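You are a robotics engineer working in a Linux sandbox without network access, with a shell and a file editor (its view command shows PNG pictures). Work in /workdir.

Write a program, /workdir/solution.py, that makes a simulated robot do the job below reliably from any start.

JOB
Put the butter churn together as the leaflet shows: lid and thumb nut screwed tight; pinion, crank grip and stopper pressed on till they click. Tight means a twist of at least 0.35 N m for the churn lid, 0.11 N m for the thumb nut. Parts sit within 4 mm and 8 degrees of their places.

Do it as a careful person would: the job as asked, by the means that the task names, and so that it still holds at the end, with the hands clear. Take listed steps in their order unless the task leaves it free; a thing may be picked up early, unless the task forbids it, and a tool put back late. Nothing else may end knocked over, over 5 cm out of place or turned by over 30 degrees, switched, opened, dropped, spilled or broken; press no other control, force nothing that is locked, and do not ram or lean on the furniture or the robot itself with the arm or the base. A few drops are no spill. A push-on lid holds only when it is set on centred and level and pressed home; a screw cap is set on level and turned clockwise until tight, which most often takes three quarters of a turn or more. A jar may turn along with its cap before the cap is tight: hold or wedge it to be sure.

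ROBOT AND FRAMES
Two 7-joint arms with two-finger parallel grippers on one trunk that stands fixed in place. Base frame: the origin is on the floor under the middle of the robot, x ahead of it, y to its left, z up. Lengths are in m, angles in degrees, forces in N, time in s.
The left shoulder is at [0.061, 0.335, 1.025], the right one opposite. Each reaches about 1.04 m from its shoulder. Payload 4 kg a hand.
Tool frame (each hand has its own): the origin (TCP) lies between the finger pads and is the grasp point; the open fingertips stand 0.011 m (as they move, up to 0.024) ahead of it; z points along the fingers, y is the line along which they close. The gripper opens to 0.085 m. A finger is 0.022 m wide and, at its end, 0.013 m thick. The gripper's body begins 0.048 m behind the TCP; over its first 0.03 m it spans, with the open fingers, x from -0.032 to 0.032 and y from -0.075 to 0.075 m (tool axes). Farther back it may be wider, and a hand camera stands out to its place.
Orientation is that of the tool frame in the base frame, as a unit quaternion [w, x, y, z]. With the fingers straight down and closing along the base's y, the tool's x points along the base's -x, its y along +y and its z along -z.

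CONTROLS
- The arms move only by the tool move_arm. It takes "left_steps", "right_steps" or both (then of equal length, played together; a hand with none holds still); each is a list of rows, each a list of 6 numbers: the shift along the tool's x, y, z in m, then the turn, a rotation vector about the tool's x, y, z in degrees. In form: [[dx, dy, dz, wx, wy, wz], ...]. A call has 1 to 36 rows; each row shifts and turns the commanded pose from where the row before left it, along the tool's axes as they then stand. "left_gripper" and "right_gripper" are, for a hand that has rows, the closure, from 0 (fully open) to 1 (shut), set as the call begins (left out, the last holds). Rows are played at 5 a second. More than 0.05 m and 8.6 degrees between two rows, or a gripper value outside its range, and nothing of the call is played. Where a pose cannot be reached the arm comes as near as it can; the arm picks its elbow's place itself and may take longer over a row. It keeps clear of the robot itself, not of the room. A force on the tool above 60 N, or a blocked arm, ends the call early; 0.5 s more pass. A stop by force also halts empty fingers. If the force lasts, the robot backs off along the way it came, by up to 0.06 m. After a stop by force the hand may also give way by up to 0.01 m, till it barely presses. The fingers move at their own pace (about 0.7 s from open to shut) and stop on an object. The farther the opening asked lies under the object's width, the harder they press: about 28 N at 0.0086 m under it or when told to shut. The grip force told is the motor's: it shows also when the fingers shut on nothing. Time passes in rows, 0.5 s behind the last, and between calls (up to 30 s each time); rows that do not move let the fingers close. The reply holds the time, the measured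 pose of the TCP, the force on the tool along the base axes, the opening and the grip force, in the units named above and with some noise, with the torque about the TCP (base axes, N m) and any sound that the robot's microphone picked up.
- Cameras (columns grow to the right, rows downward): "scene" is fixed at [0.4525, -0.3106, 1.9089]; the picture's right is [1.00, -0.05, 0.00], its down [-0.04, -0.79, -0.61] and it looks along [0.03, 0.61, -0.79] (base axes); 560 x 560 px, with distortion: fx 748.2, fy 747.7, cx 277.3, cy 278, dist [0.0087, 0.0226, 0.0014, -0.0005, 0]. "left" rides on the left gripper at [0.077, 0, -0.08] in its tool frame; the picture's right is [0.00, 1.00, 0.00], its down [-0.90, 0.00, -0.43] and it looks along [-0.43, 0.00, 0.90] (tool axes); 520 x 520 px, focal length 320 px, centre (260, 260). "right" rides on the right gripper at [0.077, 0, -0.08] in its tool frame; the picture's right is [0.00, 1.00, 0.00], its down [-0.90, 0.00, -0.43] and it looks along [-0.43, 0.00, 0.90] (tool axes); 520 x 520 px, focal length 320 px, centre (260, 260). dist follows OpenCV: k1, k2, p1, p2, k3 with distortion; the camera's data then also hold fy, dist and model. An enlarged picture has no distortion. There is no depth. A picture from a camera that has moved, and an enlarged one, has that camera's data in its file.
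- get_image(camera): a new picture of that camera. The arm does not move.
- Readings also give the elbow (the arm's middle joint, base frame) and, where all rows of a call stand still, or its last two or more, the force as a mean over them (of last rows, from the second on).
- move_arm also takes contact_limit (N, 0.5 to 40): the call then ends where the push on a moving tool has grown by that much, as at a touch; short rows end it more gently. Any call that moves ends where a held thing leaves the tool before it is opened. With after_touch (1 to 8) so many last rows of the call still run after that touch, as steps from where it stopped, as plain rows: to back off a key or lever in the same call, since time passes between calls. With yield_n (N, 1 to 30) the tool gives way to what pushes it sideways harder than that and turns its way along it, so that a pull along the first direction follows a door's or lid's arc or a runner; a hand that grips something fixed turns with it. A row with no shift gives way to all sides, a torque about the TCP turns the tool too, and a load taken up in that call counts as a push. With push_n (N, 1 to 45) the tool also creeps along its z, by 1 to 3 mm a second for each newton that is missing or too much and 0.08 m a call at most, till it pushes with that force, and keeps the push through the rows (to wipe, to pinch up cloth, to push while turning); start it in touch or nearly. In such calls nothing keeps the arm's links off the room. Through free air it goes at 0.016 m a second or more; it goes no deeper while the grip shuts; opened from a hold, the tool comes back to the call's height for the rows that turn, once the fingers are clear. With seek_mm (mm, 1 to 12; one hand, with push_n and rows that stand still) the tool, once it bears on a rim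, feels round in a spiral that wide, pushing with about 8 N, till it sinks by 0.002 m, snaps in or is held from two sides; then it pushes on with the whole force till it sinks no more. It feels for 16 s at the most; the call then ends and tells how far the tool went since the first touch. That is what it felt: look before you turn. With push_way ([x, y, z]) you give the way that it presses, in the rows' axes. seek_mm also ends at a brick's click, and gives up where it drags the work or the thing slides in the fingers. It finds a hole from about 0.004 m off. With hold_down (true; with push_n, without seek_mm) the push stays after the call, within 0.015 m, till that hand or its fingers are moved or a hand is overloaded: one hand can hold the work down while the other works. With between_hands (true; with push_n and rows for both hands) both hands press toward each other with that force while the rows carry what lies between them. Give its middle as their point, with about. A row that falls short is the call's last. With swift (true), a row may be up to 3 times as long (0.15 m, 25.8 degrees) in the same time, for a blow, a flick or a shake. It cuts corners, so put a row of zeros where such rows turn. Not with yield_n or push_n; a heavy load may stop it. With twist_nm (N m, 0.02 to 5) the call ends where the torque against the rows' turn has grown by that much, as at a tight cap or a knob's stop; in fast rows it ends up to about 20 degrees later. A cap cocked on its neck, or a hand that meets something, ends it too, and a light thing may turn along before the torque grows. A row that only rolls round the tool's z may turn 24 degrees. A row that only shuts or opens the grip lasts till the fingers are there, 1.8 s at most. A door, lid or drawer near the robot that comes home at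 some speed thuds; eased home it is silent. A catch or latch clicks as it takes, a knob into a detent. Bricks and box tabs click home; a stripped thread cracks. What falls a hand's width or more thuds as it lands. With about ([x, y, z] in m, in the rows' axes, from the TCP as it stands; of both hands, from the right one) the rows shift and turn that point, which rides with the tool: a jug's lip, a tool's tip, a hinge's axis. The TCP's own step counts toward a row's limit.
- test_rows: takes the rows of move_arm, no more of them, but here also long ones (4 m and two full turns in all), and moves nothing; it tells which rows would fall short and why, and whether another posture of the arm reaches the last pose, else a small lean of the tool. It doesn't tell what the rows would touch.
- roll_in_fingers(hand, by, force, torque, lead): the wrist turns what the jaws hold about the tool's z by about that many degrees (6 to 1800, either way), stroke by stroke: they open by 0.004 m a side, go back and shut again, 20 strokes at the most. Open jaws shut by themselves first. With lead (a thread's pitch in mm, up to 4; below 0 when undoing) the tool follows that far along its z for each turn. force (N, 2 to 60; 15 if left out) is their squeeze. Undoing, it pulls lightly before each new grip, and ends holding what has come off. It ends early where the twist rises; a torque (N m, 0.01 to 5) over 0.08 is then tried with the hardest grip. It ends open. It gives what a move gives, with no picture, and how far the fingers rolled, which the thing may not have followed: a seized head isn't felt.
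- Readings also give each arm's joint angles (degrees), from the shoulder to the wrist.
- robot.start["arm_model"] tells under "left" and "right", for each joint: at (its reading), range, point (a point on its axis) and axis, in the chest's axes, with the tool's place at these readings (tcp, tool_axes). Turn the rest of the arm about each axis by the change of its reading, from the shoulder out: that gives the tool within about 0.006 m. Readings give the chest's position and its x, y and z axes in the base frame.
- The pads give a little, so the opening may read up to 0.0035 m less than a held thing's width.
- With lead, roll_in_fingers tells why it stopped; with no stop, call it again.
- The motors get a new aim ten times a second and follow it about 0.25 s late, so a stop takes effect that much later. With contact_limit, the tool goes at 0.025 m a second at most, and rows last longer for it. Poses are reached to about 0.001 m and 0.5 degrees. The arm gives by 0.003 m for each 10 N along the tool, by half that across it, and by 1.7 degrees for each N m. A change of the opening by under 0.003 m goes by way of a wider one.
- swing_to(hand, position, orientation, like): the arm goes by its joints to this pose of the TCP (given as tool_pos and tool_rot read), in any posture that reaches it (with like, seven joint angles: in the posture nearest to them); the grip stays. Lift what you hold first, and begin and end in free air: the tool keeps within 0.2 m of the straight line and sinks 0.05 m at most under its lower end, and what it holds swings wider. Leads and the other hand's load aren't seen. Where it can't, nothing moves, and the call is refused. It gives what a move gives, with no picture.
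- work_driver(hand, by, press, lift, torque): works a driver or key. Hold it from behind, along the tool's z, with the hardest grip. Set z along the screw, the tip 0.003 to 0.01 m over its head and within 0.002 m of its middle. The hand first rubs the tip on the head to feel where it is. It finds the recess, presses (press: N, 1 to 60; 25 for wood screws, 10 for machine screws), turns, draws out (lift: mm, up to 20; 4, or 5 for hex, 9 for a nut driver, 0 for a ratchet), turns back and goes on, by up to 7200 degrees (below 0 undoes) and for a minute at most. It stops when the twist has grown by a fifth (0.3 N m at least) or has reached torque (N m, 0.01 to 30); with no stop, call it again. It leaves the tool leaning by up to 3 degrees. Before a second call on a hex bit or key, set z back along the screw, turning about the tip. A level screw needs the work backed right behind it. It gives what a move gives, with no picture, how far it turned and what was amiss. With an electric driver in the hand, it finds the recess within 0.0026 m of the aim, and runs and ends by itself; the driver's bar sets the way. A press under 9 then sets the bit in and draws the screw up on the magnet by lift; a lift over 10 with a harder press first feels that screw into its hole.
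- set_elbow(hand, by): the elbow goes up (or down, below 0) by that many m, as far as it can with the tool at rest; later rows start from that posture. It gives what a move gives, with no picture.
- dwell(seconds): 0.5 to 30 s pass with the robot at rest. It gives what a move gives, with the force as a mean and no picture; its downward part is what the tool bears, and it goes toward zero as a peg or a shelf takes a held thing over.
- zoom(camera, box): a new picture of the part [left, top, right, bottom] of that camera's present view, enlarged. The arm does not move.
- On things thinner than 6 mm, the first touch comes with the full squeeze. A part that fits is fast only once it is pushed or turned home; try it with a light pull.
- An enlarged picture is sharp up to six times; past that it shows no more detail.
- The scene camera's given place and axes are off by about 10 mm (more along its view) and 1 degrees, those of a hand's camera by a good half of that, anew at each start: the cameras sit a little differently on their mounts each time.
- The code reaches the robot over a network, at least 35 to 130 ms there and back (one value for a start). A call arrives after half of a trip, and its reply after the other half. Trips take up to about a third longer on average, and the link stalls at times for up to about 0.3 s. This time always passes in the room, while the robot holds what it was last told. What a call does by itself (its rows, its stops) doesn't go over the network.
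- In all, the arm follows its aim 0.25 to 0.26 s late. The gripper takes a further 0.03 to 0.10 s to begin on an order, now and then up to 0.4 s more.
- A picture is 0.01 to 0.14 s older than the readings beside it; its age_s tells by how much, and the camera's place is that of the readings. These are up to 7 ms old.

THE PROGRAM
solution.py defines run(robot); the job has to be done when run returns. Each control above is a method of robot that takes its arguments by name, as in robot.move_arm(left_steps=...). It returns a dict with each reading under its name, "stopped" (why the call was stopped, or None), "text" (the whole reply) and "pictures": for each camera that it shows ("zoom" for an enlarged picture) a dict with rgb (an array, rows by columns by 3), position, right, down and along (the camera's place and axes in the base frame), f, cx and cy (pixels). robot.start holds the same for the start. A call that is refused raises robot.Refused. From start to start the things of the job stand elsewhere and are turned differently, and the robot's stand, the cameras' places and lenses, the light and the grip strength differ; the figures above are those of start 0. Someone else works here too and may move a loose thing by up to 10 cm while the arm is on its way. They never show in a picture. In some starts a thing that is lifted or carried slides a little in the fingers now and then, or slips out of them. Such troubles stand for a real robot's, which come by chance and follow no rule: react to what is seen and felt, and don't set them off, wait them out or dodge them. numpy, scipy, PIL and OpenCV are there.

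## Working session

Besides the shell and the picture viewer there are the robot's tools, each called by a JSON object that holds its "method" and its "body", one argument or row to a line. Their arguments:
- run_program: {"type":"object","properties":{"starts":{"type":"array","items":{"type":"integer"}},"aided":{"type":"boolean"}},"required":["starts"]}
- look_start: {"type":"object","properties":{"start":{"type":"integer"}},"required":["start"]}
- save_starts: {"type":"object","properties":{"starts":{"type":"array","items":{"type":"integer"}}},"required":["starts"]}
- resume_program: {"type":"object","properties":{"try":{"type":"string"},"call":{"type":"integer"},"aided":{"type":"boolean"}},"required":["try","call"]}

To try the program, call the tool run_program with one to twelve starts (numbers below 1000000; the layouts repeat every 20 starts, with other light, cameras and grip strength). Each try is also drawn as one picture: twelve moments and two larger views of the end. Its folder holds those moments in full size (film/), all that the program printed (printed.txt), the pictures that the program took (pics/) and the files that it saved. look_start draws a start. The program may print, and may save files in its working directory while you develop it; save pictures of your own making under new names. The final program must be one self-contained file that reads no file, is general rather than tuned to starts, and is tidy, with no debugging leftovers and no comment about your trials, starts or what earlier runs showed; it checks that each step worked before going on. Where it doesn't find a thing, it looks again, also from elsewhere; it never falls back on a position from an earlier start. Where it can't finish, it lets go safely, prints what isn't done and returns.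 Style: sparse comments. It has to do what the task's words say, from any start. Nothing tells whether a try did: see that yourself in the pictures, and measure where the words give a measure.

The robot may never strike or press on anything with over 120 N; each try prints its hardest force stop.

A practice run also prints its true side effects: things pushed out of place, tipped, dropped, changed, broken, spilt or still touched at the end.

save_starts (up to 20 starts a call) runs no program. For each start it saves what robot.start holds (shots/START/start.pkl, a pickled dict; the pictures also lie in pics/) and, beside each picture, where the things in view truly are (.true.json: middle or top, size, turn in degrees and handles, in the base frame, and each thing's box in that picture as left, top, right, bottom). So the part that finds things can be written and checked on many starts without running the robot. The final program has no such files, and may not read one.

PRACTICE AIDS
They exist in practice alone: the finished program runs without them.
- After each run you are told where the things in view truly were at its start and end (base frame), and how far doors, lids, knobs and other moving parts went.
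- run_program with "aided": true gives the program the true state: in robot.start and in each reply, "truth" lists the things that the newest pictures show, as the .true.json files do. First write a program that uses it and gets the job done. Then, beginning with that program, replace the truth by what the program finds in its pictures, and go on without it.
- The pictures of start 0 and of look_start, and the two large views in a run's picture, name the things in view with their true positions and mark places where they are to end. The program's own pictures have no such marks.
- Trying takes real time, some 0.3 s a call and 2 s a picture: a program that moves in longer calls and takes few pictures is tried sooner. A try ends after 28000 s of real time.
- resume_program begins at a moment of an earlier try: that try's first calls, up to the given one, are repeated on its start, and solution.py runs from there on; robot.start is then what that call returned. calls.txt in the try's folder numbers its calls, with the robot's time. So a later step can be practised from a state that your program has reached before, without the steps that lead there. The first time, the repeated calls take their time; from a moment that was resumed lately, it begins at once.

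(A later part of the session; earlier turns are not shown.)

```bash
cd /workdir; sed -n 560,1080p solution.py
```

```text
    return [pose.turned(spin(k * step), pose(shape.middle)) for k in range(-count, count + 1)]


def locate(view, shape, guesses, reach, freedom, swing=0):
    """The best fit within `reach` (m, sideways) and `swing` (degrees) of any of the guesses."""
    blur = np.clip(reach / 16, 0.5 * MM, max(MM, shape.reach / 30))
    starts = [slide(view, shape, pose, reach, blur=blur) for guess in guesses
              for pose in spins(shape, guess, swing, blur)]
    starts.sort(key=lambda start: -start.score)
    widths = np.array([1.5, 1, 0.7, 0.4, 0.3]) * np.linspace(max(1, 1.3 * blur / MM), 1, 5)
    return best(refine([view], shape, start.pose, freedom, widths=widths) for start in starts[:4])


def resting(name, R, point, floor):
    """The thing with its middle over `point`, turned by R and lying on `floor`; the dasher stands in its block."""
    shape = SHAPES[name]
    lift = BLOCK_FOOT * (name == "dasher") if R[2, 2] > 0.999 else -(shape.skin @ R[2]).min()
    return Pose((*(point - R @ shape.middle)[:2], floor + lift), R)


def identify(view, name, point, floor, fallen, freedom, doubt=0.0):
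    """The best fit of a thing that rests near `point`, upright or, if it may have `fallen`, in any way."""
    shape, upright = SHAPES[name], resting(name, np.eye(3), point, floor)
    guesses, play = (leanings(upright, 3.2), ROUGHLY) if fallen and name == "dasher" else ([upright], freedom)
    reach = max(0.004 + 0.6 * shape.reach, doubt)
    lying = [resting(name, spin(yaw) @ R, point, floor) for R in (PARTS[name].rests if fallen else ())
             for yaw in range(0, 360, 90)]
    return best([locate(view, shape, guesses, reach, play, 180)]
                + [locate(view, shape, [pose], reach, ROUGHLY, 48) for pose in lying])


def shows_hue(view, name):
    """Whether any patch of the picture has about the thing's hue."""
    _, least, most = LOOKS[name]
    hue = tint(view.tone[::4, ::4])[..., :2]
    hue -= np.median(hue, axis=(0, 1))
    return (np.abs(hue - np.clip(hue, least[:2], most[:2])).max(axis=2) < 0.06).mean() > 0.004


def colour_of(view, name, pose):
    """The thing's tint, and the tone of its darker reds, against what lies round it."""
    scale = view.scale(pose.p)
    inside = cv2.distanceTransform(view.silhouette([(SHAPES[name], pose)]), cv2.DIST_L2, 3) > MM * scale
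    around = ~inside & (cv2.distanceTransform(np.uint8(~inside), cv2.DIST_L2, 3) < 0.015 * scale)
    if not (inside.any() and around.any()):
        return np.zeros(4)
    tone, ground = view.tone[inside], np.median(view.tone[around], axis=0)
    return np.append(np.median(tint(tone), axis=0) - tint(ground), np.percentile(tone[:, 0], 10) - ground[0])


def likeness(view, name, fit):
    """The fit's score, less what is wrong with its colour and what is hidden of it."""
    shape, (_, least, most) = SHAPES[name], LOOKS[name]
    colour = colour_of(view, name, fit.pose)
    edges, _ = shape.edges(fit.pose.inv()(view.pose.p), 2 * edge_gap(shape))
    hidden = 1 - view.sees(fit.pose(edges)).mean()
    return fit.score - np.abs(colour - np.clip(colour, least, most)) @ [1.5, 1.5, 0.5, 0.7] - 0.7 * hidden


def solve_mount(sights, mount):
    """The camera's mounting error and the table's height, from fits of still things in many pictures."""
    names = sorted({name for name, _ in sights})
    places = [np.median([fit.pose.p for n, fit in sights if n == name], axis=0) for name in names]

    def misfit(x):
        out = []
        for name, fit in sights:
            view, P, U, N, weight = fit.matches[0]
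            view.pose = view.told @ mount @ small_move(x[:6])
            k = 7 + 2 * names.index(name)
            pose = Pose((*x[k:k + 2], x[6]), fit.pose.R)
            out.append(((view.project(pose(P)) - U) * N).sum(axis=1) * weight / view.scale(pose.p))
        return np.concatenate(out) / (0.2 * MM)

    x = np.concatenate([np.zeros(6), [np.median([p[2] for p in places])], *(p[:2] for p in places)])
    for loss in ("soft_l1", "cauchy"):
        x = least_squares(misfit, x, loss=loss, x_scale=1e-3, max_nfev=40).x
    misfit(x)
    return mount @ small_move(x[:6]), x[6], {name: x[7 + 2 * k:9 + 2 * k] for k, name in enumerate(names)}


# -------------------------------------------------------------------- hand

FINGERS_DOWN = np.diag([-1.0, 1.0, -1.0])
CAMERA = Pose((0.077, 0, -0.08), turn((0, 1, 0), -25.4) @ spin(90))
PICTURE = 520
FOCAL = 320.0
WIDEST = 0.085
SHOULDER = np.array([0.061, 0.335, 1.025])
UPPER_ARM, FOREARM, TOOL_LENGTH, REACH = 0.421, 0.314, 0.31, 0.727
STILL = [0.0] * 6


def pointing(yaw, lean=0.0):
    """Fingers down; `lean` tips them away from the camera's side."""
    return spin(yaw) @ FINGERS_DOWN @ turn((0, 1, 0), -lean)


def tip_reach(opening):
    """How far the fingertips stand ahead of the TCP."""
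    return np.sqrt(0.057 ** 2 - (opening / 2 - 0.006) ** 2) - 0.033


def finger_shape(opening):
    half, tip = opening / 2 / MM, tip_reach(opening) / MM
    return Shape([box(64, 150, -100, -48)] + [
        box(length, thick, z0, z1, at=(0, side * (half + gap + thick / 2), 0))
        for side in (-1, 1) for length, thick, gap, z0, z1 in ((23, 18, -0.5, tip - 39, tip + 0.5),
                                                               (40, 45, 1, -50, tip - 36))])


def hand_boxes(opening, load=None):
    """Opposite corners of boxes about the pads, the rest of the hand and the points `load`; tool frame."""
    half, tip = opening / 2, tip_reach(opening)
    boxes = [(-0.011, half, 0.011, half + 0.014, tip), (-0.011, -half - 0.014, 0.011, -half, tip),
             (-0.02, half, 0.02, half + 0.03, tip - 0.03), (-0.02, -half - 0.03, 0.02, -half, tip - 0.03),
             (-0.032, -0.075, 0.032, 0.075, -0.04), (-0.075, -0.025, 0.11, 0.025, -0.068),
             (-0.05, -0.05, 0.09, 0.05, -0.11)]
    boxes = [[(x0, y0, -0.4), (x1, y1, z1)] for x0, y0, x1, y1, z1 in boxes]
    if load is not None:
        boxes.append([load.min(0), load.max(0)])
    return np.array(boxes)


def lowest(tool, boxes):
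    low, high = boxes[:, 0], boxes[:, 1]
    return tool.p[2] + np.minimum(low * tool.R[2], high * tool.R[2]).sum(axis=1).min()


def clearance(tool, boxes, points):
    low, high = boxes[:, 0], boxes[:, 1]
    P = tool.inv()(points)[:, None]
    out = np.maximum(low - P, P - high)
    return float((np.linalg.norm(np.maximum(out, 0), axis=2) + np.minimum(out.max(axis=2), 0)).min(initial=1))


def backed(tool, rise):
    """The tool drawn back along its axis until it is that much higher."""
    return tool.shifted(tool.axis * max(rise, 0) / tool.axis[2])


def wrist_of(tool):
    return tool.p - TOOL_LENGTH * tool.axis


def distance_out(point):
    return float(np.linalg.norm((point - SHOULDER)[:2]))


def stretch(tool):
    return float(np.linalg.norm(wrist_of(tool) - SHOULDER))


def elbow_of(tool, way=UP):
    """Where the elbow is when it stands out as far as it can toward `way`."""
    span, along = np.clip(stretch(tool), 0.15, UPPER_ARM + FOREARM - MM), unit(wrist_of(tool) - SHOULDER)
    run = (span ** 2 + UPPER_ARM ** 2 - FOREARM ** 2) / (2 * span)
    return SHOULDER + run * along + np.sqrt(UPPER_ARM ** 2 - run ** 2) * unit(way - along * (along @ way))


def reachable(tool, spare=0.0):
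    return (distance_out(wrist_of(tool)) > 0.26 and stretch(tool) < REACH - spare
            and angle_between(wrist_of(tool) - elbow_of(tool), tool.axis) < 112)


def wrist_turn(tool):
    """The hand's yaw against the arm's own bearing; the wrist's range is about -340 to 0."""
    return wrap(bearing(-tool.R[:, 0]) - bearing(tool.p - SHOULDER) + 170) - 170


def workable(tool):
    """Whether the hand can come down to this pose and go back up."""
    return -300 < wrist_turn(tool) < -12 and reachable(tool, 0.012) and reachable(backed(tool, 0.06), 0.012)


def plumb(tool):
    return tool.turned(turn(hinge_between(tool.axis, -UP), 180 - tool.tilt), tool.p)


def swing_between(a, b):
    return wrist_turn(b) + bearing(b.p - SHOULDER) - wrist_turn(a) - bearing(a.p - SHOULDER)


def glide(a, b):
    """Poses after `a` up to `b`, turning the way that the wrist can."""
    swing = swing_between(a, b)
    rest = Rotation.from_matrix((spin(swing) @ a.R).T @ b.R).as_rotvec(degrees=True)
    count = 1 + int(np.linalg.norm((b.p - a.p)[:2]) / 0.03 + (abs(swing) + np.linalg.norm(rest)) / 15)
    return [Pose(a.p + share * (b.p - a.p), spin(share * swing) @ a.R @ turn(rest, share))
            for share in np.linspace(0, 1, count + 1)[1:]]


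def within_reach(tool):
    """The nearest pose that the arm can take: less lean toward the shoulder, else nearer or farther."""
    for _ in range(60):
        if reachable(tool):
            break
        out = unit((tool.p - SHOULDER) * [1, 1, 0])
        if distance_out(wrist_of(tool)) < 0.3:
            tool = tool.shifted(0.005 * out)
        elif tool.axis @ out < -0.01:
            tool = tool.turned(turn(np.cross(out, UP), 1), tool.p)
        else:
            tool = tool.shifted(-0.005 * out)
    return tool


def way_out(tool, rise):
    """Poses that draw the tool back along its axis, as far as the arm lets it."""
    return [within_reach(backed(tool, r)) for r in np.linspace(0, rise, 2 + int(max(rise, 0) / 0.06))[1:]]


class Trouble(Exception):
    """A step did not go as planned; it can be begun afresh."""


class Lost(Trouble):
    """What the hand held has left it."""


class GiveUp(Exception):
    """The job cannot be finished."""


class Hand:
    """One arm. Rows count from the commanded pose, so `aim` keeps an estimate of it."""

    def __init__(self, robot, side):
        self.robot, self.side = robot, side
        self.reply = robot.start
        self.aim = self.pose
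        self.mount = Pose()
        self.heard = ""

    def read(self, name):
        return self.reply[f"{self.side}_{name}"]

    @property
    def pose(self):
        w, x, y, z = self.read("tool_rot")
        return Pose(self.read("tool_pos"), Rotation.from_quat([x, y, z, w]).as_matrix())

    @property
    def opening(self):
        return self.read("opening")

    def note(self, reply):
        self.reply = reply
        self.heard += " " + str(reply.get("heard", ""))
        return reply["stopped"]

    def send(self, rows, **options):
        stopped = self.note(self.robot.move_arm(**{f"{self.side}_steps": np.array(rows).tolist()}, **options))
        for row in rows:
            self.aim = self.aim @ small_move(np.concatenate([row[:3], np.radians(row[3:])]))
        return stopped or ("out of reach" if "out of reach" in self.reply["text"] else None)

    def play(self, rows, opening=None, **options):
        """Returns why the rows ended early, if that is a stop which `options` ask for."""
        grip = {} if opening is None else {f"{self.side}_gripper": float(np.clip(1 - opening / WIDEST, 0, 1))}
        stopped = None
        for i in range(0, len(rows), 36):
            stopped = stopped or self.send(rows[i:i + 36], **grip, **options)
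        if np.any(rows) or options:
            before = self.aim.p
            while not (stopped or options) and min(np.linalg.norm(self.pose.p - self.aim.p) - 2 * MM,
                                                   np.linalg.norm(self.pose.p - before) - 0.5 * MM) > 0:
                before = self.pose.p
                stopped = self.send([STILL] * 2)
            self.follow()
        if stopped:
            self.aim = self.pose
            if "left the tool" in stopped:
                raise Lost("it left the fingers")
            if stopped == "out of reach" or not {"contact_limit", "twist_nm", "seek_mm"} & set(options):
                raise Trouble(stopped)
        return stopped

    def follow(self):
        off = self.aim.inv() @ self.pose
        error = np.concatenate([off.p, Rotation.from_matrix(off.R).as_rotvec()])
        large = np.abs(error) > np.repeat([2 * MM, np.radians(1.2)], 3)
        self.aim = self.aim @ small_move(error * np.where(large, 1, 0.25))

    def rows(self, path, speed=0.03, rate=8.2):
        """Rows through the poses of `path`, each at most `speed` m and `rate` degrees."""
        rows, here = [], self.aim
        for goal in path:
            swing = Rotation.from_matrix(here.R.T @ goal.R).as_rotvec(degrees=True)
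            shift = goal.p - here.p
            n = int(max(np.linalg.norm(shift) / speed, np.linalg.norm(swing) / rate)) + 1
            R = here.R
            for _ in range(n):
                rows.append(np.concatenate([R.T @ shift, swing]) / n)
                R = R @ Rotation.from_rotvec(swing / n, degrees=True).as_matrix()
            here = goal
        return rows

    def go(self, *path, opening=None, speed=0.03, **options):
        rows = self.rows(path, speed)
        return self.play(rows[:-1] + [0.7 * rows[-1], 0.3 * rows[-1], STILL], opening, **options)

    def set_fingers(self, opening):
        self.play([STILL], opening)

    def press(self, force, rows=(STILL,) * 5, **options):
        return self.play(list(rows), push_n=float(force), push_way=(self.aim.R.T @ -UP).tolist(), **options)

    def clockwise(self, angle, pivot, rate):
        """Rows that turn the tool about the upright through `pivot`."""
        turns = np.linspace(0, angle, int(np.ceil(angle / rate)) + 1)[1:]
        return self.rows([self.aim.turned(spin(-a), pivot) for a in turns])

    def roll(self, angle, torque, pitch):
        """Run a nut down between the fingers; whether it came to a stop."""
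        stopped = self.note(self.robot.roll_in_fingers(hand=self.side, by=angle, force=20, torque=torque, lead=pitch))
        self.aim = self.pose
        return bool(stopped)

    def lift_elbow(self, sag=0.0):
        if self.pose.tilt > 170 and elbow_of(self.pose)[2] - self.read("elbow")[2] > sag:
            self.note(self.robot.set_elbow(hand=self.side, by=0.15))
            self.aim = self.pose

    def shows(self, point):
        x, y, z = (self.pose @ CAMERA).inv()(point)
        u, v = FOCAL * x / z, FOCAL * y / z
        return z > 0 and abs(u) < 215 and -215 < v < (170 if abs(u) < 1000 * self.opening - 20 else 25)

    def look(self, point=None, size=None):
        """A picture of `size` m about `point`, or of the camera's whole view."""
        box = (0, 0, PICTURE, PICTURE)
        if point is not None:
            x, y, z = (self.pose @ CAMERA @ self.mount).inv()(point)
            z = max(z, 0.01)
            half = int(np.clip(FOCAL * size / z / 2, 43, PICTURE / 2))
            u, v = np.clip(PICTURE / 2 + FOCAL * np.array([x, y]) / z, half, PICTURE - half).astype(int)
            box = (u - half, v - half, u + half, v + half)
        reply = self.robot.zoom(camera=self.side, box=[int(b) for b in box])
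        view = View(reply["pictures"]["zoom"], self.mount)
        view.tool = view.told @ CAMERA.inv()
        view.screen([(finger_shape(self.opening), view.tool)])
        return view


# --------------------------------------------------------------- the bench

GOOD, SURE, POOR = 0.42, 0.52, 0.35
SPARE = 0.022
LOOKOUTS = [Pose(p, pointing(yaw)) for p, yaw in (((0.40, 0.58, 1.08), 0), ((0.60, 0.36, 1.07), -20),
                                                  ((0.62, 0.40, 1.06), -135), ((0.44, 0.60, 1.08), -135))]
PARKED, CLEAR = Pose((0.28, -0.1, 1.15), pointing(0)), Pose((0.33, 0.42, 1.1), pointing(0))
CALIBRATION = [Pose(p, pointing(yaw, lean)) for p, yaw, lean in (
    ((0.42, 0.50, 1.00), -20, 15), ((0.42, 0.50, 0.98), -90, -22), ((0.42, 0.47, 1.00), -170, 0),
    ((0.52, 0.40, 0.98), -100, 0), ((0.38, 0.58, 1.06), -10, 0))]


def outline_of(points):
    return cv2.convexHull(np.float32(points)[:, :2].copy())


def depth_in(outline, point):
    return cv2.pointPolygonTest(outline, (float(point[0]), float(point[1])), True)


def above(point, height, yaw=-20):
    """Fingers down, with the camera a little on the robot's side of `point`."""
    R = pointing(bearing(point - SHOULDER) + yaw)
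    return within_reach(Pose((*point[:2], height), R).shifted(-0.02 * R[:, 0]))


class Bench:
    """Knows where things are, and moves the hand and what it holds among them."""

    def __init__(self, robot):
        self.robot = robot
        self.hand = Hand(robot, "left")
        self.table = 0.74
        self.at, self.last_seen, self.views = {}, {}, {}
        self.churn, self.fallen = ["jar"], set()
        self.first_places, self.mistaken, self.awkward, self.chosen = [], [], [], Pose()
        self.held, self.in_hand, self.grip_score, self.seated = None, None, 0.0, False

    def middle(self, name):
        return self.at[name](SHAPES[name].middle)

    def put(self, name, pose):
        """Note where a thing is; the churn moves as one, and the block with the dasher that stands in it."""
        if name in ("jar", "lid") and name in self.churn and name in self.at:
            move = pose @ self.at[name].inv()
            self.at.update({other: move @ self.at[other] for other in self.churn})
        if name == "dasher" and pose.tilt < 6:
            self.at["block"] = Pose(pose.p).at_height(self.table)
        self.at[name] = pose

    def forget(self, name):
        self.last_seen[name] = self.middle(name)
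        if name not in self.churn:
            del self.at[name]
            self.fallen.add(name)

    # ---- moving about

    def obstacles(self, *but):
        return np.vstack([np.zeros((1, 3))] + [pose(SHAPES[name].skin) for name, pose in self.at.items()
                                               if name not in but and name != self.held])

    def route(self, goal, opening):
        """Rise only as far as the things on the way ask: a load plumb, an empty hand along its axis."""
        here, points = self.hand.aim, self.obstacles()
        boxes = hand_boxes(max(opening or 0, self.hand.opening),
                           self.in_hand(SHAPES[self.held].skin) if self.held else None)
        floor = self.table + 0.012 + max([0.044] + [SHAPES[name].height for name in SHAPES if name not in self.at])
        points = points[points[:, 2] > floor - 0.02]

        def lifted(tool, z):
            return within_reach(tool.at_height(z) if self.held else backed(tool, z - tool.p[2]))

        def free_height(tool, keep):
            z = tool.p[2] + max(floor - lowest(tool, boxes), 0 if keep else -1)
            while z < self.table + 0.45 and clearance(lifted(tool, z), boxes, points) < 0.02:
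                z += 0.015
            return z

        def column(tool, z):
            return [lifted(tool, h) for h in np.arange(tool.p[2] + 0.05, z - 0.01, 0.05)]

        stops = [here, goal]
        if min(here.tilt, goal.tilt) < 155 and abs(swing_between(here, goal)) > 40:
            stops = [here, plumb(here), plumb(goal), goal]
        tools = [here] + [tool for a, b in zip(stops, stops[1:]) for tool in glide(a, b)]
        steps = np.arange(len(tools))
        heights = np.array([free_height(tool, not self.held or k in (0, steps[-1])) for k, tool in enumerate(tools)])
        heights = (heights - 0.045 * np.abs(steps[:, None] - steps)).max(axis=1)
        path = [lifted(tool, z) for tool, z in zip(tools, heights)]
        return column(here, heights[0]) + path[:1], path[1:] + column(goal, heights[-1])[::-1] + [goal]

    def travel(self, goal, opening=None):
        self.hand.lift_elbow(0.06)
        rise, onward = self.route(goal, opening)
        if rise[-1].p[2] < self.hand.aim.p[2] + 0.002:
            rise = []
        if opening and rise:
            self.hand.go(*rise)
        self.hand.go(*([] if opening else rise), *onward, opening=opening)
        self.hand.lift_elbow(0.06)

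    def sticks_out(self, tool):
        """Whether a leaning hand would put wrist or elbow near the other hand, or outside the space known to be free."""
        area, elbow = outline_of(self.first_places + [SHOULDER, PARKED.p]), elbow_of(tool, -tool.axis)
        return (min(depth_in(area, elbow), depth_in(area, wrist_of(tool))) < min(depth_in(area, tool.p), 0) - 0.05
                or np.linalg.norm((elbow - PARKED.p)[:2]) < 0.2)

    def merit(self, tool, opening, points):
        """How good a place this is for the hand: room about it, the camera on the robot's side, little lean."""
        turned, boxes = wrist_turn(tool), hand_boxes(opening)
        if not workable(tool) or tool.tilt < 170 and self.sticks_out(tool):
            return -np.inf
        near = points[np.linalg.norm(points - tool.p, axis=1) < 0.35]
        room = min(0.012, *(clearance(pose, boxes, near[near[:, 2] > lowest(pose, boxes)])
                            for pose in [tool] + way_out(tool, self.table + 0.24 - tool.p[2]))) / MM
        failures = sum(int(np.linalg.norm(tool.R - other.R) < 0.5) + int(abs(tool.R[:, 1] @ other.R[:, 1]) > 0.95)
                       for other in self.awkward if np.linalg.norm(tool.p - other.p) < 0.02)
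        return (room + 4 * min(room - 3, 0) + 10 * min(room, 0) - max(0, -70 - turned) / 25 - abs(turned + 40) / 200
                - (180 - tool.tilt) / 20 - 7 * failures)

    def choose(self, options, *but):
        """The best of the (cost, tool, opening, ...) options for the hand, which may touch the things `but`."""
        top, chosen, points = -np.inf, None, self.obstacles(*but)
        for cost, *option in sorted(options, key=lambda option: option[0]):
            if 12 - cost < top:
                break
            value = self.merit(*option[:2], points) - cost
            if value > top:
                top, chosen = value, option
        if chosen is None:
            raise GiveUp("the arm cannot get there")
        self.chosen = chosen[0]
        return chosen

    # ---- looking

    def things(self, view, but):
        return [(SHAPES[name], view.tool @ self.in_hand if name == self.held else pose)
                for name, pose in self.at.items() if name not in but]

    def picture_of(self, name, pose=None, margin=0.035):
        pose = pose or self.at[name]
        view = self.hand.look(pose(SHAPES[name].middle), 2 * SHAPES[name].reach + margin)
        view.screen(view.screens + self.things(view, [name]))
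        return view

    def sight(self, name):
        """Find a loose part afresh from close by."""
        view, shape, pose = self.picture_of(name), SHAPES[name], self.at[name]
        fit = locate(view, shape, [pose], 0.006, (2, 2, 2, 2, 2, 6), 10)
        if pose(shape.skin)[:, 2].min() < self.table + 0.012:
            afresh = identify(view, name, self.middle(name), self.table, name in self.fallen, ON_TABLE)
            if pose.tilt < 30 or fit.score < max(afresh.score - 0.08, GOOD):
                fit = afresh
        if fit.score < GOOD:
            self.mistaken.append((name, self.middle(name)))
            self.forget(name)
            raise Trouble("it is not where it was")
        self.put(name, fit.pose)

    def scan(self, lookout, names):
        """Whatever may be one of `names` in the view from there, as (likeness, name, pose, view)."""
        self.travel(lookout, None if self.held else WIDEST)
        wide = self.hand.look()
        known = self.things(wide, names + self.churn * (names[0] in self.churn) + ["block"] * ("dasher" in names))
        for point, radius in blobs(wide, self.table, known):
            likely = [name for name in names if 0.4 < radius / (LOOKS[name][0] * MM) < 2]
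            if not likely:
                continue
            view = self.hand.look(point, 0.1 + 3.5 * radius)
            view.screen(view.screens + known)
            for name in [name for name in likely if shows_hue(view, name)]:
                mounted = name == "lid" and name in self.churn
                fit = identify(view, name, view.on_plane(view.project(point), self.table + 0.1) if mounted else point,
                               self.table + LID_TIGHT * mounted, name in self.fallen and not mounted,
```

```bash
cd /workdir; sed -n 1080,1661p solution.py | head -c 29500
```

```text
                               self.table + LID_TIGHT * mounted, name in self.fallen and not mounted,
                               ON_TABLE if self.first_places else ROUGHLY, 0.9 * radius)
                middle = fit.pose(SHAPES[name].middle)
                doubts = sum(other == name and np.linalg.norm(middle - p) < 0.01 for other, p in self.mistaken)
                yield likeness(view, name, fit) - 0.05 * doubts, name, fit.pose, view

    def search(self, *names):
        """Look for things from one place after another, until each is surely recognised."""
        lookouts, seen, found = LOOKOUTS, [], {}
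        if names[0] in self.last_seen:
            point = self.last_seen[names[0]]
            lookouts = [above(point, self.table + 0.31)] + sorted(LOOKOUTS, key=lambda t: np.linalg.norm(t.p - point))
        for lookout in lookouts:
            unsure = [name for name in names if found.get(name, 0) < SURE]
            if not unsure:
                break
            seen += (entry for entry in self.scan(lookout, unsure) if entry[0] > POOR)
            found = {}
            for name in set(names) - set(self.churn):
                self.at.pop(name, None)
            for score, name, pose, view in sorted(seen, key=lambda entry: -entry[0]):
                middle = pose(SHAPES[name].middle)
                if name not in found and all(np.linalg.norm(middle - self.middle(other)) > 0.015 for other in found):
                    found[name], self.views[name] = score, view
                    self.put(name, pose)
        return [name for name in names if name not in found]

    def survey(self):
        missing = self.search("jar", *ORDER)
        missing = missing and self.search(*missing)
        if "jar" in missing:
            raise GiveUp("the jar is nowhere to be seen")
        self.calibrate()
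        self.first_places = [self.middle(name) for name in self.at]

    def calibrate(self):
        """Find out how the camera sits on the hand, from views of the small parts from several sides."""
        sights = []
        for tool in CALIBRATION:
            self.travel(tool)
            shown = [name for name in ("bush", "gear", "pinion", "nut", "stopper", "crank")
                     if name in self.at and self.hand.shows(self.at[name].p)]
            for name in shown[:3]:
                guess = resting(name, spin(self.at[name].yaw), self.middle(name), self.table)
                fit = locate(self.picture_of(name), SHAPES[name], [guess], 0.018, (3, 3, 3, 0, 0, 6), 8)
                if fit.score > GOOD:
                    sights.append((name, fit))
        if len(sights) < 4:
            raise GiveUp("too little is in view to measure the camera")
        for _ in range(2):
            self.hand.mount, self.table, places = solve_mount(sights, self.hand.mount)
            sights = [(name, refine([fit.matches[0][0]], SHAPES[name], Pose((*places[name], self.table), fit.pose.R),
                                    (2, 2, 0.01, 0, 0, 0), widths=(0.8, 0.4, 0.3))) for name, fit in sights]
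            sights = [(name, fit) for name, fit in sights if fit.matches]
        for name, view in self.views.items():
            view.pose = view.told @ self.hand.mount
            guess = resting(name, spin(self.at[name].yaw), self.middle(name), self.table)
            self.put(name, locate(view, SHAPES[name], [guess], 0.018, ON_TABLE).pose)

    def check_grip(self):
        """Measure how the held part sits in the fingers; it may have slid or swung between them."""
        name, shape = self.held, SHAPES[self.held]
        if self.hand.opening < 0.002:
            raise Lost("the fingers are empty")
        view = self.picture_of(name, self.load)
        axes, guess, spun = view.tool.R, view.tool @ self.in_hand, 4 if shape.period else 0
        fit = refine([view], shape, guess, (1.5, 1, 1, 0.7, 2, spun), axes)
        for swing, enough in ((30, self.grip_score - 0.08), (96, GOOD)):
            if fit.score < enough:
                starts = [slide(view, shape, guess.turned(turn(axes[:, 1], a), view.tool.p).shifted(axes[:, 2] * d),
                                0.012, axes) for a in range(-swing, swing + 1, 6) for d in np.arange(-0.004, 0.02, 0.004)]
                starts.sort(key=lambda start: -start.score)
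                fit = best([fit] + [refine([view], shape, start.pose, (4, 1, 4, 1, 5, spun), axes,
                                           (1.5, 1, 0.8, 0.4, 0.3)) for start in starts[:4]])
        self.grip_score = fit.score
        if fit.score > POOR:
            self.in_hand = view.tool.inv() @ fit.pose

    # ---- picking up and putting down

    @property
    def load(self):
        return self.hand.pose @ self.in_hand

    @property
    def skew(self):
        return angle_between(self.in_hand.axis, -UP)

    def tool_for(self, place):
        return place @ self.in_hand.inv()

    def well_held(self):
        part = PARTS[self.held]
        off = self.in_hand.inv()(UP * tip_reach(part.width)) - part.tips
        centred = np.hypot(*off[:2]) < part.offset + 0.2 * MM * self.skew and -0.0045 < off[2] < 0.007
        return self.skew < part.skew and (self.held == "dasher" or centred and self.grip_score > POOR)

    def upright_grasps(self, name):
        part, pose = PARTS[name], self.at[name]
        for yaw in (0, 180) if SHAPES[name].period == 360 else range(0, 360, 10):
            for lean in range(-32, 33, 8):
                R = pose.R @ pointing(yaw - pose.yaw * (SHAPES[name].period != 360), lean)
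                tips = pose(part.tips + UP * 0.009 * abs(np.sin(np.radians(lean))))
                cost = abs(lean - 0.5) / 2 + 10 * (abs(lean) > part.skew)
                yield cost, Pose(tips - R[:, 2] * tip_reach(part.width), R), part.width + SPARE

    def pinches(self, name, point, width, toward):
        """Ways to close on a point of a fallen part, with the hand leaning `toward` that bearing or away from it."""
        boxes, skin = hand_boxes(width), self.at[name](SHAPES[name].skin)
        for yaw in (0, 180):
            for lean in range(-48, 72, 4):
                R = turn(spin(toward)[:, 1], lean) @ pointing(toward + yaw)
                tool = Pose(self.at[name](point) + R[:, 2] * (0.008 - tip_reach(width)), R)
                tool = tool.raised(max(self.table + 0.0015 - lowest(tool, boxes[:2]), 0))
                if lowest(tool, boxes[2:]) > self.table + 0.003 and clearance(tool, boxes[4:], skin) > -MM:
                    yield lean, tool, width + SPARE

    def fallen_grasps(self, name):
        """The hand leans far toward the part's top, so as to lean the other way in standing it up.

        A part that lies against something may have to be taken by its ends and moved first."""
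        part, shape, pose = PARTS[name], SHAPES[name], self.at[name]
        for top in range(0, 360, 15) if pose.tilt > 170 else [bearing(pose.axis)]:
            for lean, *grasp in self.pinches(name, part.waist, part.waist_width, top):
                yield (72 - lean) / 2, *grasp
        if pose.tilt < 120 and shape.reach < 0.03:
            for lean, *grasp in self.pinches(name, shape.middle, shape.height, bearing(pose.axis) + 90):
                yield 55 + abs(lean) / 4, *grasp

    def take_hold(self, name):
        hand = self.hand
        for _ in range(3):
            upright = self.at[name].tilt < 30
            grasps = self.upright_grasps if upright else self.fallen_grasps
            grasp, opening = self.choose(grasps(name), name)
            self.travel(backed(grasp, 0.06 * -grasp.axis[2]), opening)
            self.sight(name)
            nearest = min((tool for _, tool, wide in grasps(name) if wide == opening),
                          key=lambda tool: np.linalg.norm(tool.R - grasp.R), default=Pose())
            if ((self.at[name].tilt < 30) == upright and np.linalg.norm(nearest.p - grasp.p) < 0.012
                    and np.linalg.norm(nearest.R - grasp.R) < 0.3):
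                break
        else:
            raise Trouble("it does not stay in place")
        hand.go(backed(nearest, 0.04 * -grasp.axis[2]), contact_limit=6)
        if hand.go(nearest, speed=0.005, contact_limit=6):
            raise Trouble("the fingers met something")
        self.close_on(name, opening - SPARE)

    def close_on(self, name, width):
        self.hand.set_fingers(0)
        if abs(self.hand.opening - width) > 0.004:
            self.hand.set_fingers(max(width, self.hand.opening) + 0.02)
            raise Trouble("the fingers missed it")
        self.held, self.in_hand, self.grip_score = name, self.hand.pose.inv() @ self.at[name], SURE + 0.1

    def pick(self, name):
        self.take_hold(name)
        self.hand.go(self.hand.aim.raised(0.03), speed=0.015)
        self.check_grip()

    def release(self, spare=0.012):
        if self.hand.read("ft_force")[2] > 3:
            self.hand.press(1)
        self.at[self.held] = self.load
        self.held, self.seated = None, False
        self.hand.set_fingers(self.hand.opening + spare)

    def lose(self):
        if self.held:
            self.at[self.held] = self.load
            self.forget(self.held)
            self.held, self.seated = None, False

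    def lower(self, *places, force=6):
        """Carry the held part through `places` until it is stopped."""
        return self.hand.go(*(self.tool_for(place) for place in places), speed=0.005, contact_limit=force)

    def free_spots(self):
        """Clear spots between the places where things stood at first, the best first."""
        area, points, here = outline_of(self.first_places), self.obstacles(), self.load.p
        radius = np.hypot(*(SHAPES[self.held].skin - SHAPES[self.held].middle)[:, :2].T).max()
        radius = SHAPES[self.held].reach if self.held == "dasher" else radius
        tall = np.minimum(0.4 * (points[:, 2] - self.table), 0.05)

        def worth(spot):
            room = (np.linalg.norm(points[:, :2] - spot[:2], axis=1) - tall).min() - radius
            return (3 * min(room, 0.015) + min(room, 0.06) + 0.6 * min(depth_in(area, spot), 0.05)
                    - 2 * max(abs(distance_out(spot) - 0.5) - 0.12, 0)
                    - 0.04 * np.linalg.norm((spot - here)[:2]))

        low, high = np.min(self.first_places, axis=0), np.max(self.first_places, axis=0)
        grid = [np.array([x, y, 0]) for x in np.arange(low[0], high[0], 0.02) for y in np.arange(low[1], high[1], 0.02)]
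        spots = []
        for spot in sorted([s for s in grid + self.first_places if depth_in(area, s) > -MM], key=worth, reverse=True):
            if all(np.linalg.norm((spot - other)[:2]) > 0.06 for other in spots):
                spots.append(spot)
        return [(100 * (worth(spots[0]) - worth(spot)), spot) for spot in spots[:8]]

    def hindrance(self, spot, top, points):
        """How hard it would be to lean toward the held part's top, once it lies there."""
        part = PARTS[self.held]
        waist = np.append(spot[:2], self.table + 0.025) + spin(top)[:, 0] * (part.waist - SHAPES[self.held].middle)[2]
        regrasps = [(lean, Pose(waist, turn(spin(top)[:, 1], lean) @ pointing(top))) for lean in (50, 38, 24)]
        return min(70, *(58 - lean - self.merit(tool, part.waist_width + SPARE, points) for lean, tool in regrasps))

    def places_on_table(self):
        """Upright if the hand can lean that far, else lying so that it can lean far in the next grasp."""
        name, part, shape = self.held, PARTS[self.held], SHAPES[self.held]
        boxes, opening, points = hand_boxes(self.hand.opening), self.hand.opening + 0.02, self.obstacles()
        hinge = hinge_between(-self.in_hand.R[2], UP)
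        tilts = [(tilt, tilt / 2) for tilt in range(0, part.rights + 1, 4)]
        if self.skew > 40:
            tilts += [(part.lying + more, 40 + more / 2) for more in (0, 6, 12, 18)] + [(180, 110)]
        if name == "dasher" and self.skew < part.skew:
            places = [self.at["block"] @ Pose(UP * BLOCK_FOOT, spin(yaw)) for yaw in range(0, 360, 15)]
            yield from ((0, self.tool_for(place), opening, place) for place in places)
        for spot_cost, spot in self.free_spots():
            for top in range(0, 360, 15):
                hindrance = self.hindrance(spot, top, points) if self.skew > 40 else 0
                for tilt, cost in tilts:
                    R = spin(top + 90 - bearing(hinge)) @ turn(hinge, tilt)
                    place = Pose((*(spot - R @ shape.middle)[:2], self.table - (shape.skin @ R[2]).min()), R)
                    drop = max(self.table + 0.002 - lowest(self.tool_for(place), boxes), 0)
                    if drop < 0.016:
                        cost += spot_cost + 1.5 * drop / MM + hindrance * (part.rights < tilt < 180)
                        yield cost, self.tool_for(place.raised(drop)), opening, place.raised(drop)

    def put_down(self):
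        name = self.held
        tool, _, place = self.choose(self.places_on_table())
        self.travel(tool.raised(0.04))
        self.lower(place.raised(-0.002), force=3)
        self.release(0.02)
        if place.tilt > 2 or self.grip_score < GOOD:
            self.fallen.add(name)
        upright = place.tilt < max(PARTS[name].rights, 0) + 1
        if not upright:
            self.awkward.append(tool)
        R = turn(hinge_between(place.axis, UP), place.tilt) @ place.R if upright else place.R
        self.at[name] = resting(name, R, place(SHAPES[name].middle), self.table)


# ----------------------------------------------------------------- the job

class Job(Bench):
    surveyed, presses = False, 0

    def seat(self, name):
        host, place, _ = SEATS[name]
        return self.at[host] @ Pose(np.multiply(place, MM))

    def yaws_for(self, name):
        """The lid and the crank are to end pointing away from the handle, the gear's teeth between the pinion's."""
        if name == "gear":
            phase = wrap(self.at["lid"].yaw - self.at["pinion"].yaw, 36) / 36
            return (np.arange(26) + phase - 0.5) * 360 / 26
        return {"lid": [-6], "crank": [0]}.get(name, range(0, 360, 10))

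    def places(self, name):
        return [(yaw, self.seat(name) @ Pose(R=spin(yaw))) for yaw in self.yaws_for(name)]

    def reaches(self, places, in_hand):
        return any(workable(place @ in_hand.inv()) for _, place in places)

    def upright_grasps(self, name):
        """For a far seat the hand has to lean."""
        places = self.places(name)
        for cost, tool, opening in super().upright_grasps(name):
            yield cost + 15 * (not self.reaches(places, tool.inv() @ self.at[name])), tool, opening

    @property
    def clicked(self):
        return self.hand.heard.rfind("snap") > self.hand.heard.rfind("pop")

    def on_seat(self, name):
        off = self.seat(name).inv() @ self.at[name]
        low, high = -0.009 if name in SCREWED else -0.004, 0.006 if name in PRESSED else 0.003
        turned = name == "crank" and abs(off.yaw) > 20
        return np.hypot(*off.p[:2]) < 0.006 and low < off.p[2] < high and off.tilt < 9 and not turned

    # ---- looking at the churn

    def sight_churn(self, name, swing):
        view, shape, pose = self.picture_of(name), SHAPES[name], self.at[name]
        fit = best([refine([view], shape, pose, ON_TABLE), locate(view, shape, [pose], 0.012, ON_TABLE, swing)])
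        if fit.score < (0.3 if np.linalg.norm(fit.pose.p - pose.p) < 0.003 else GOOD):
            self.forget(name)
            self.search(name)
            raise Trouble("the churn is not where it was")
        self.put(name, fit.pose)

    def shaft_tip(self):
        """The dasher leans a little in its bearing; under the lid only the end of its shaft shows."""
        shape = SHAFT_END if "lid" in self.churn else SHAPES["dasher"]
        guess = Pose(self.seat("dasher").p, spin(self.at["dasher"].yaw))
        view = self.hand.look(guess(shape.middle), 2 * shape.reach + 0.04)
        view.screen(view.screens + self.things(view, ["dasher"]))
        if shape is SHAFT_END:
            fit = locate(view, shape, [Pose(guess.p, spin(bearing(guess.p - view.pose.p)))], 0.007, ON_TABLE[:5] + (0,))
        else:
            fit = best(refine([view], shape, pose, (0.3, 0.3, 0.3, 0.7, 0.7, 8), hinge=(0, 0, 0.012))
                       for pose in leanings(guess, 1.2, 2.6))
        return fit.pose(UP * shape.height)

    def look_over(self, name):
        """Go above a seat and sight the churn, which work on it may have dragged."""
        self.travel(above(self.seat(name).p, self.table + 0.3), WIDEST)
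        if "lid" in self.churn:
            self.sight_churn("lid", 20)

    def sight_on_seat(self, name, swing):
        """The best fit of a part on its seat, fast or still loose; the dasher may lean, the crank droops."""
        seat = self.seat(name)
        if name in self.at:
            seat = seat @ Pose(R=spin(self.at[name].yaw - seat.yaw))
        view = self.picture_of(name, seat, 0.14 if name == "crank" and swing > 30 else 0.035)
        if name == "crank":
            droop = turn((0, 1, 0), 1.5 if "nut" in self.churn else 5)
            guesses, swing = [seat @ Pose(R=spin(a) @ droop) for a in np.arange(-swing, swing + 1, 2)], 0
        elif name == "dasher":
            guesses = leanings(seat, 2.8)
        else:
            heights = (-NUT_TRAVEL, -NUT_TRAVEL / 2) if name == "nut" else (0.003,) if name in PRESSED else ()
            guesses = [seat.raised(height) for height in (0, *heights)]
        return locate(view, SHAPES[name], guesses, 0.006, (1, 1, 0.7, 0.5, 0.5, 5), swing)

    def see_seated(self, name, swing):
        fit = self.sight_on_seat(name, swing)
        self.at[name] = fit.pose
        if name not in PRESSED and not (fit.score > GOOD and self.on_seat(name)):
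            self.forget(name)
            raise Trouble("it did not stay on its seat")

    def find(self, name):
        """A part that fell near the churn may have landed on its seat."""
        seat, fit = self.seat(name), Fit(None, 0.0)
        if np.linalg.norm((self.last_seen.get(name, SHOULDER) - seat.p)[:2]) < 0.05:
            self.look_over(name)
            fit = self.sight_on_seat(name, 180)
        if fit.score > 0.75 or self.search(name):
            if fit.score < GOOD:
                self.last_seen[name] = seat.p
                raise Trouble("it is nowhere to be seen")
            self.at[name] = fit.pose

    # ---- fitting

    def hover(self, place, target):
        """Bring the held part near `place`, but so that it does not hide `target` from the camera."""
        top = max(self.at[name](SHAPES[name].skin)[:, 2].max() for name in self.churn)
        tool = self.tool_for(place.at_height(top + 0.025))
        camera = tool @ CAMERA
        ray = camera.R @ [0, -0.47 if self.held == "lid" else -0.33, 1]
        self.travel(within_reach(tool.shifted(target - camera.p - ray * (target - camera.p)[2] / ray[2])))

    def insist_on_grip(self):
        self.check_grip()
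        if not self.well_held():
            raise Trouble("it has slid in the fingers")

    def set_on(self, name):
        """Slide the held part onto its seat."""
        *_, yaw, place = self.choose((0, self.tool_for(place), self.hand.opening + 0.012, yaw, place)
                                     for yaw, place in self.places(name))
        host = "lid" if "lid" in self.churn else "jar"
        self.hover(place, self.middle(host))
        self.sight_churn(host, 0 if name == "lid" else 10)
        if name == "grip":
            self.hover(place, self.seat(name).p)
            self.at["crank"] = self.sight_on_seat("crank", 10).pose
        seat = self.seat(name) @ Pose(R=spin(yaw))
        over = seat.shifted(seat.axis * SEATS[name][2] * MM)
        if name == "lid":
            over.p[:2] = self.shaft_tip()[:2]
        self.insist_on_grip()
        self.travel(self.tool_for(over.raised(0.115 if name == "dasher" else 0.035)))
        self.insist_on_grip()
        if name == "bush":
            over.p[:2] = self.shaft_tip()[:2]
        if self.lower(over.raised(0.02 if name == "lid" else 0.006)) or not self.slide_on(seat, over):
            self.hand.go(self.tool_for(self.load.at_height(over.p[2] + 0.025)), speed=0.008)
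            raise Trouble("it does not go on")
        self.seated = True

    def slide_on(self, seat, over):
        """Lower the held part from `over`; whether it came to bear on its seat."""
        hand, sought = self.hand, self.held == "bush"
        slack = {"dasher": 0.007, "lid": 0.004}.get(self.held, 0.002)
        for _ in range(6):
            entering = self.load.p[2] > over.p[2] - 0.005 > seat.p[2]
            self.lower(*[over.raised(-0.007)] * int(entering), seat.raised(-0.002))
            before = self.load.p[2]
            if not self.clicked:
                hand.press(7)
            height = self.load.p[2]
            if self.clicked or height < seat.p[2] + slack:
                return height > seat.p[2] - max(slack, 0.004)
            if height > before - 0.001:
                if height < over.p[2] - 0.004 or sought:
                    return self.held in PRESSED and height < over.p[2] - 0.004
                hand.press(8, seek_mm=3)
                sought = True
        return False

    def press_home(self):
        for force in (7, 12, 18):
            if not self.clicked:
                self.hand.press(force)
        self.presses += 1
        self.release()

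    def regrip_lid(self):
        hand = self.hand
        grasp = hand.pose.turned(spin(180), self.load.p)
        self.release(0.016)
        hand.go(hand.pose.raised(0.085))
        hand.go(*glide(hand.aim, grasp.raised(0.085)))
        hand.lift_elbow()
        hand.go(grasp.raised(0.05), speed=0.015)
        hand.go(grasp, speed=0.005, contact_limit=6)
        self.close_on("lid", PARTS["lid"].width)
        self.seated = True

    def strain(self, force, angle, pivot):
        """Turn a little further and tell the twist.

        Pressing down keeps the jar from turning along; giving way sideways keeps it flat on its foot."""
        hand = self.hand
        rows = hand.clockwise(angle, pivot, 1.5)
        rows[0][:3] += hand.aim.R.T @ np.multiply(hand.read("ft_force"), (0.3 * MM, 0.3 * MM, 0))
        hand.press(force, rows + [STILL] * 3)
        return hand.read("wrist_torque")[2]

    def screw_lid(self):
        hand, snug, strained = self.hand, False, 0
        for _ in range(40):
            room = wrist_turn(hand.aim) + 275
            if room < 5:
                self.regrip_lid()
            elif not snug:
                snug = hand.press(18, hand.clockwise(room, self.load.p, 6), twist_nm=0.15)
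            else:
                strained += 1
                twist = self.strain(25 if strained < 9 else 35, 4.5, self.load.p)
                if twist > LID_TWIST:
                    break
                snug = twist > 0.1
        else:
            raise GiveUp("the lid does not get tight")
        if self.seat("lid").p[2] - self.load.p[2] < 0.001:
            raise GiveUp("the lid binds on its thread")
        self.release(0.016)
        self.put("jar", Pose(self.at["lid"].p, self.at["jar"].R).at_height(self.table))
        self.at["lid"] = self.at["jar"].raised(LID_TIGHT)
        self.churn.append("lid")
        self.travel(Pose(self.at["lid"].p + UP * 0.15, pointing(self.at["jar"].yaw)))
        hand.lift_elbow()
        self.sight_churn("lid", 40)

    def tighten_nut(self):
        """Whether it gets tight; one reading of the twist is too noisy to go by."""
        hand, twists = self.hand, []
        back = max(-150 - wrist_turn(hand.aim), 0)
        hand.go(*glide(hand.aim, hand.aim.turned(spin(back), hand.aim.p)))
        hand.set_fingers(0)
        while len(twists) < 30 and sum(twists[-3:]) / 3 < NUT_TWIST:
            twists.append(self.strain(12, 1.5, hand.aim.p))
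        return sum(twists[-3:]) / 3 >= NUT_TWIST

    def screw_nut(self):
        hand, seat = self.hand, self.seat("nut")
        tight = any(hand.roll(1800, 0.07, NUT_PITCH) for _ in range(4)) and self.tighten_nut()
        self.release()
        self.put("lid", self.at["lid"].shifted((self.at["nut"].p - seat.p) * [1, 1, 0]))
        self.look_over("nut")
        self.see_seated("nut", 180)
        if not tight:
            raise Trouble("it does not get tight")
        if seat.p[2] - self.at["nut"].p[2] < NUT_TRAVEL / 2:
            raise GiveUp("the nut binds on its thread")
        self.churn.append("nut")
        self.square_crank()

    def square_crank(self):
        """The nut drags the crank round; fingers that close about its pin bring it back."""
        for _ in range(12):
            self.at["crank"], seat = self.sight_on_seat("crank", 180).pose, self.seat("crank")
            off = wrap(self.at["crank"].yaw - seat.yaw)
            if abs(off) < 3:
                return
            goal = seat @ Pose(R=spin(off - np.clip(off, -22, 22)))
            tips = goal(np.add(SEATS["grip"][1], (0, 0, 5)) * MM)
            axes = [(abs(lean), pointing(goal.yaw + yaw, lean)) for yaw in (0, 180) for lean in range(-32, 33, 8)]
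            tool, wide = self.choose((cost, Pose(tips - R[:, 2] * tip_reach(0.01), R), 0.07) for cost, R in axes)
            self.travel(backed(tool, 0.05), wide)
            if not self.hand.go(tool, speed=0.005, contact_limit=6):
                for opening in (0.04, 0.02, 0.01, 0.06):
                    self.hand.set_fingers(opening)
            self.look_over("crank")
        print("The crank does not point the way that the leaflet shows.")

    def fasten(self, name):
        """Make the part on its seat fast, let go of it and see that it stays there."""
        if not self.held and (name in SCREWED or name in PRESSED and not self.clicked):
            self.take_hold(name)
            self.seated = True
        if name in SCREWED:
            return self.screw_lid() if name == "lid" else self.screw_nut()
        if self.held:
            self.press_home() if name in PRESSED else self.release(0.022 if name == "dasher" else 0.012)
            self.hand.go(*way_out(self.hand.pose, 0.06), speed=0.02)
            self.see_seated(name, 20)
        if name in PRESSED and not self.clicked:
            if self.presses < 4 or np.linalg.norm(self.at[name].p - self.seat(name).p) > 0.004:
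                raise Trouble("it does not click")
            print(f"No click was heard from the {name}, but it is pressed down to its seat.")
        self.churn.append(name)

    def advance(self, name):
        """Do what comes next for this part."""
        if name not in self.at:
            self.find(name)
        elif self.seated or not self.held and self.on_seat(name):
            self.fasten(name)
        elif not self.held:
            self.pick(name)
        elif self.well_held() and self.reaches(self.places(name), self.in_hand):
            self.set_on(name)
        else:
            self.put_down()

    def look_round(self):
        self.survey()
        self.travel(above(self.at["jar"].p, self.table + 0.28))
        self.sight_churn("jar", 180)
        self.surveyed = True

    def persist(self, step, done):
        troubles = []
        for _ in range(50):
            if done() or len(troubles) > 13:
                break
            try:
                step()
            except (Trouble, self.robot.Refused) as trouble:
                troubles.append(str(trouble))
                self.awkward.append(self.chosen)
                if isinstance(trouble, Lost):
                    self.lose()
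        if not done():
            raise GiveUp(troubles[-1] if troubles else "it cannot be grasped squarely")

    def assemble(self):
        Hand(self.robot, "right").go(PARKED)
        self.persist(self.look_round, lambda: self.surveyed)
        for name in ORDER:
            self.hand.heard, self.presses = "", 0
            self.persist(lambda: self.advance(name), lambda: name in self.churn)

    def withdraw(self):
        """Put down what is held and take the hand clear."""
        for _ in range(4):
            try:
                if self.held:
                    self.release(0.016) if self.seated else self.put_down()
                return self.travel(CLEAR)
            except Lost:
                self.lose()
            except Exception as trouble:
                print("Withdrawing:", trouble)


def run(robot):
    job = Job(robot)
    try:
        job.assemble()
    except Exception as reason:
        print(f"Stopped: {reason}. Not fitted:", ", ".join(name for name in ORDER if name not in job.churn))
    else:
        print("The churn is put together.")
    job.withdraw()
```

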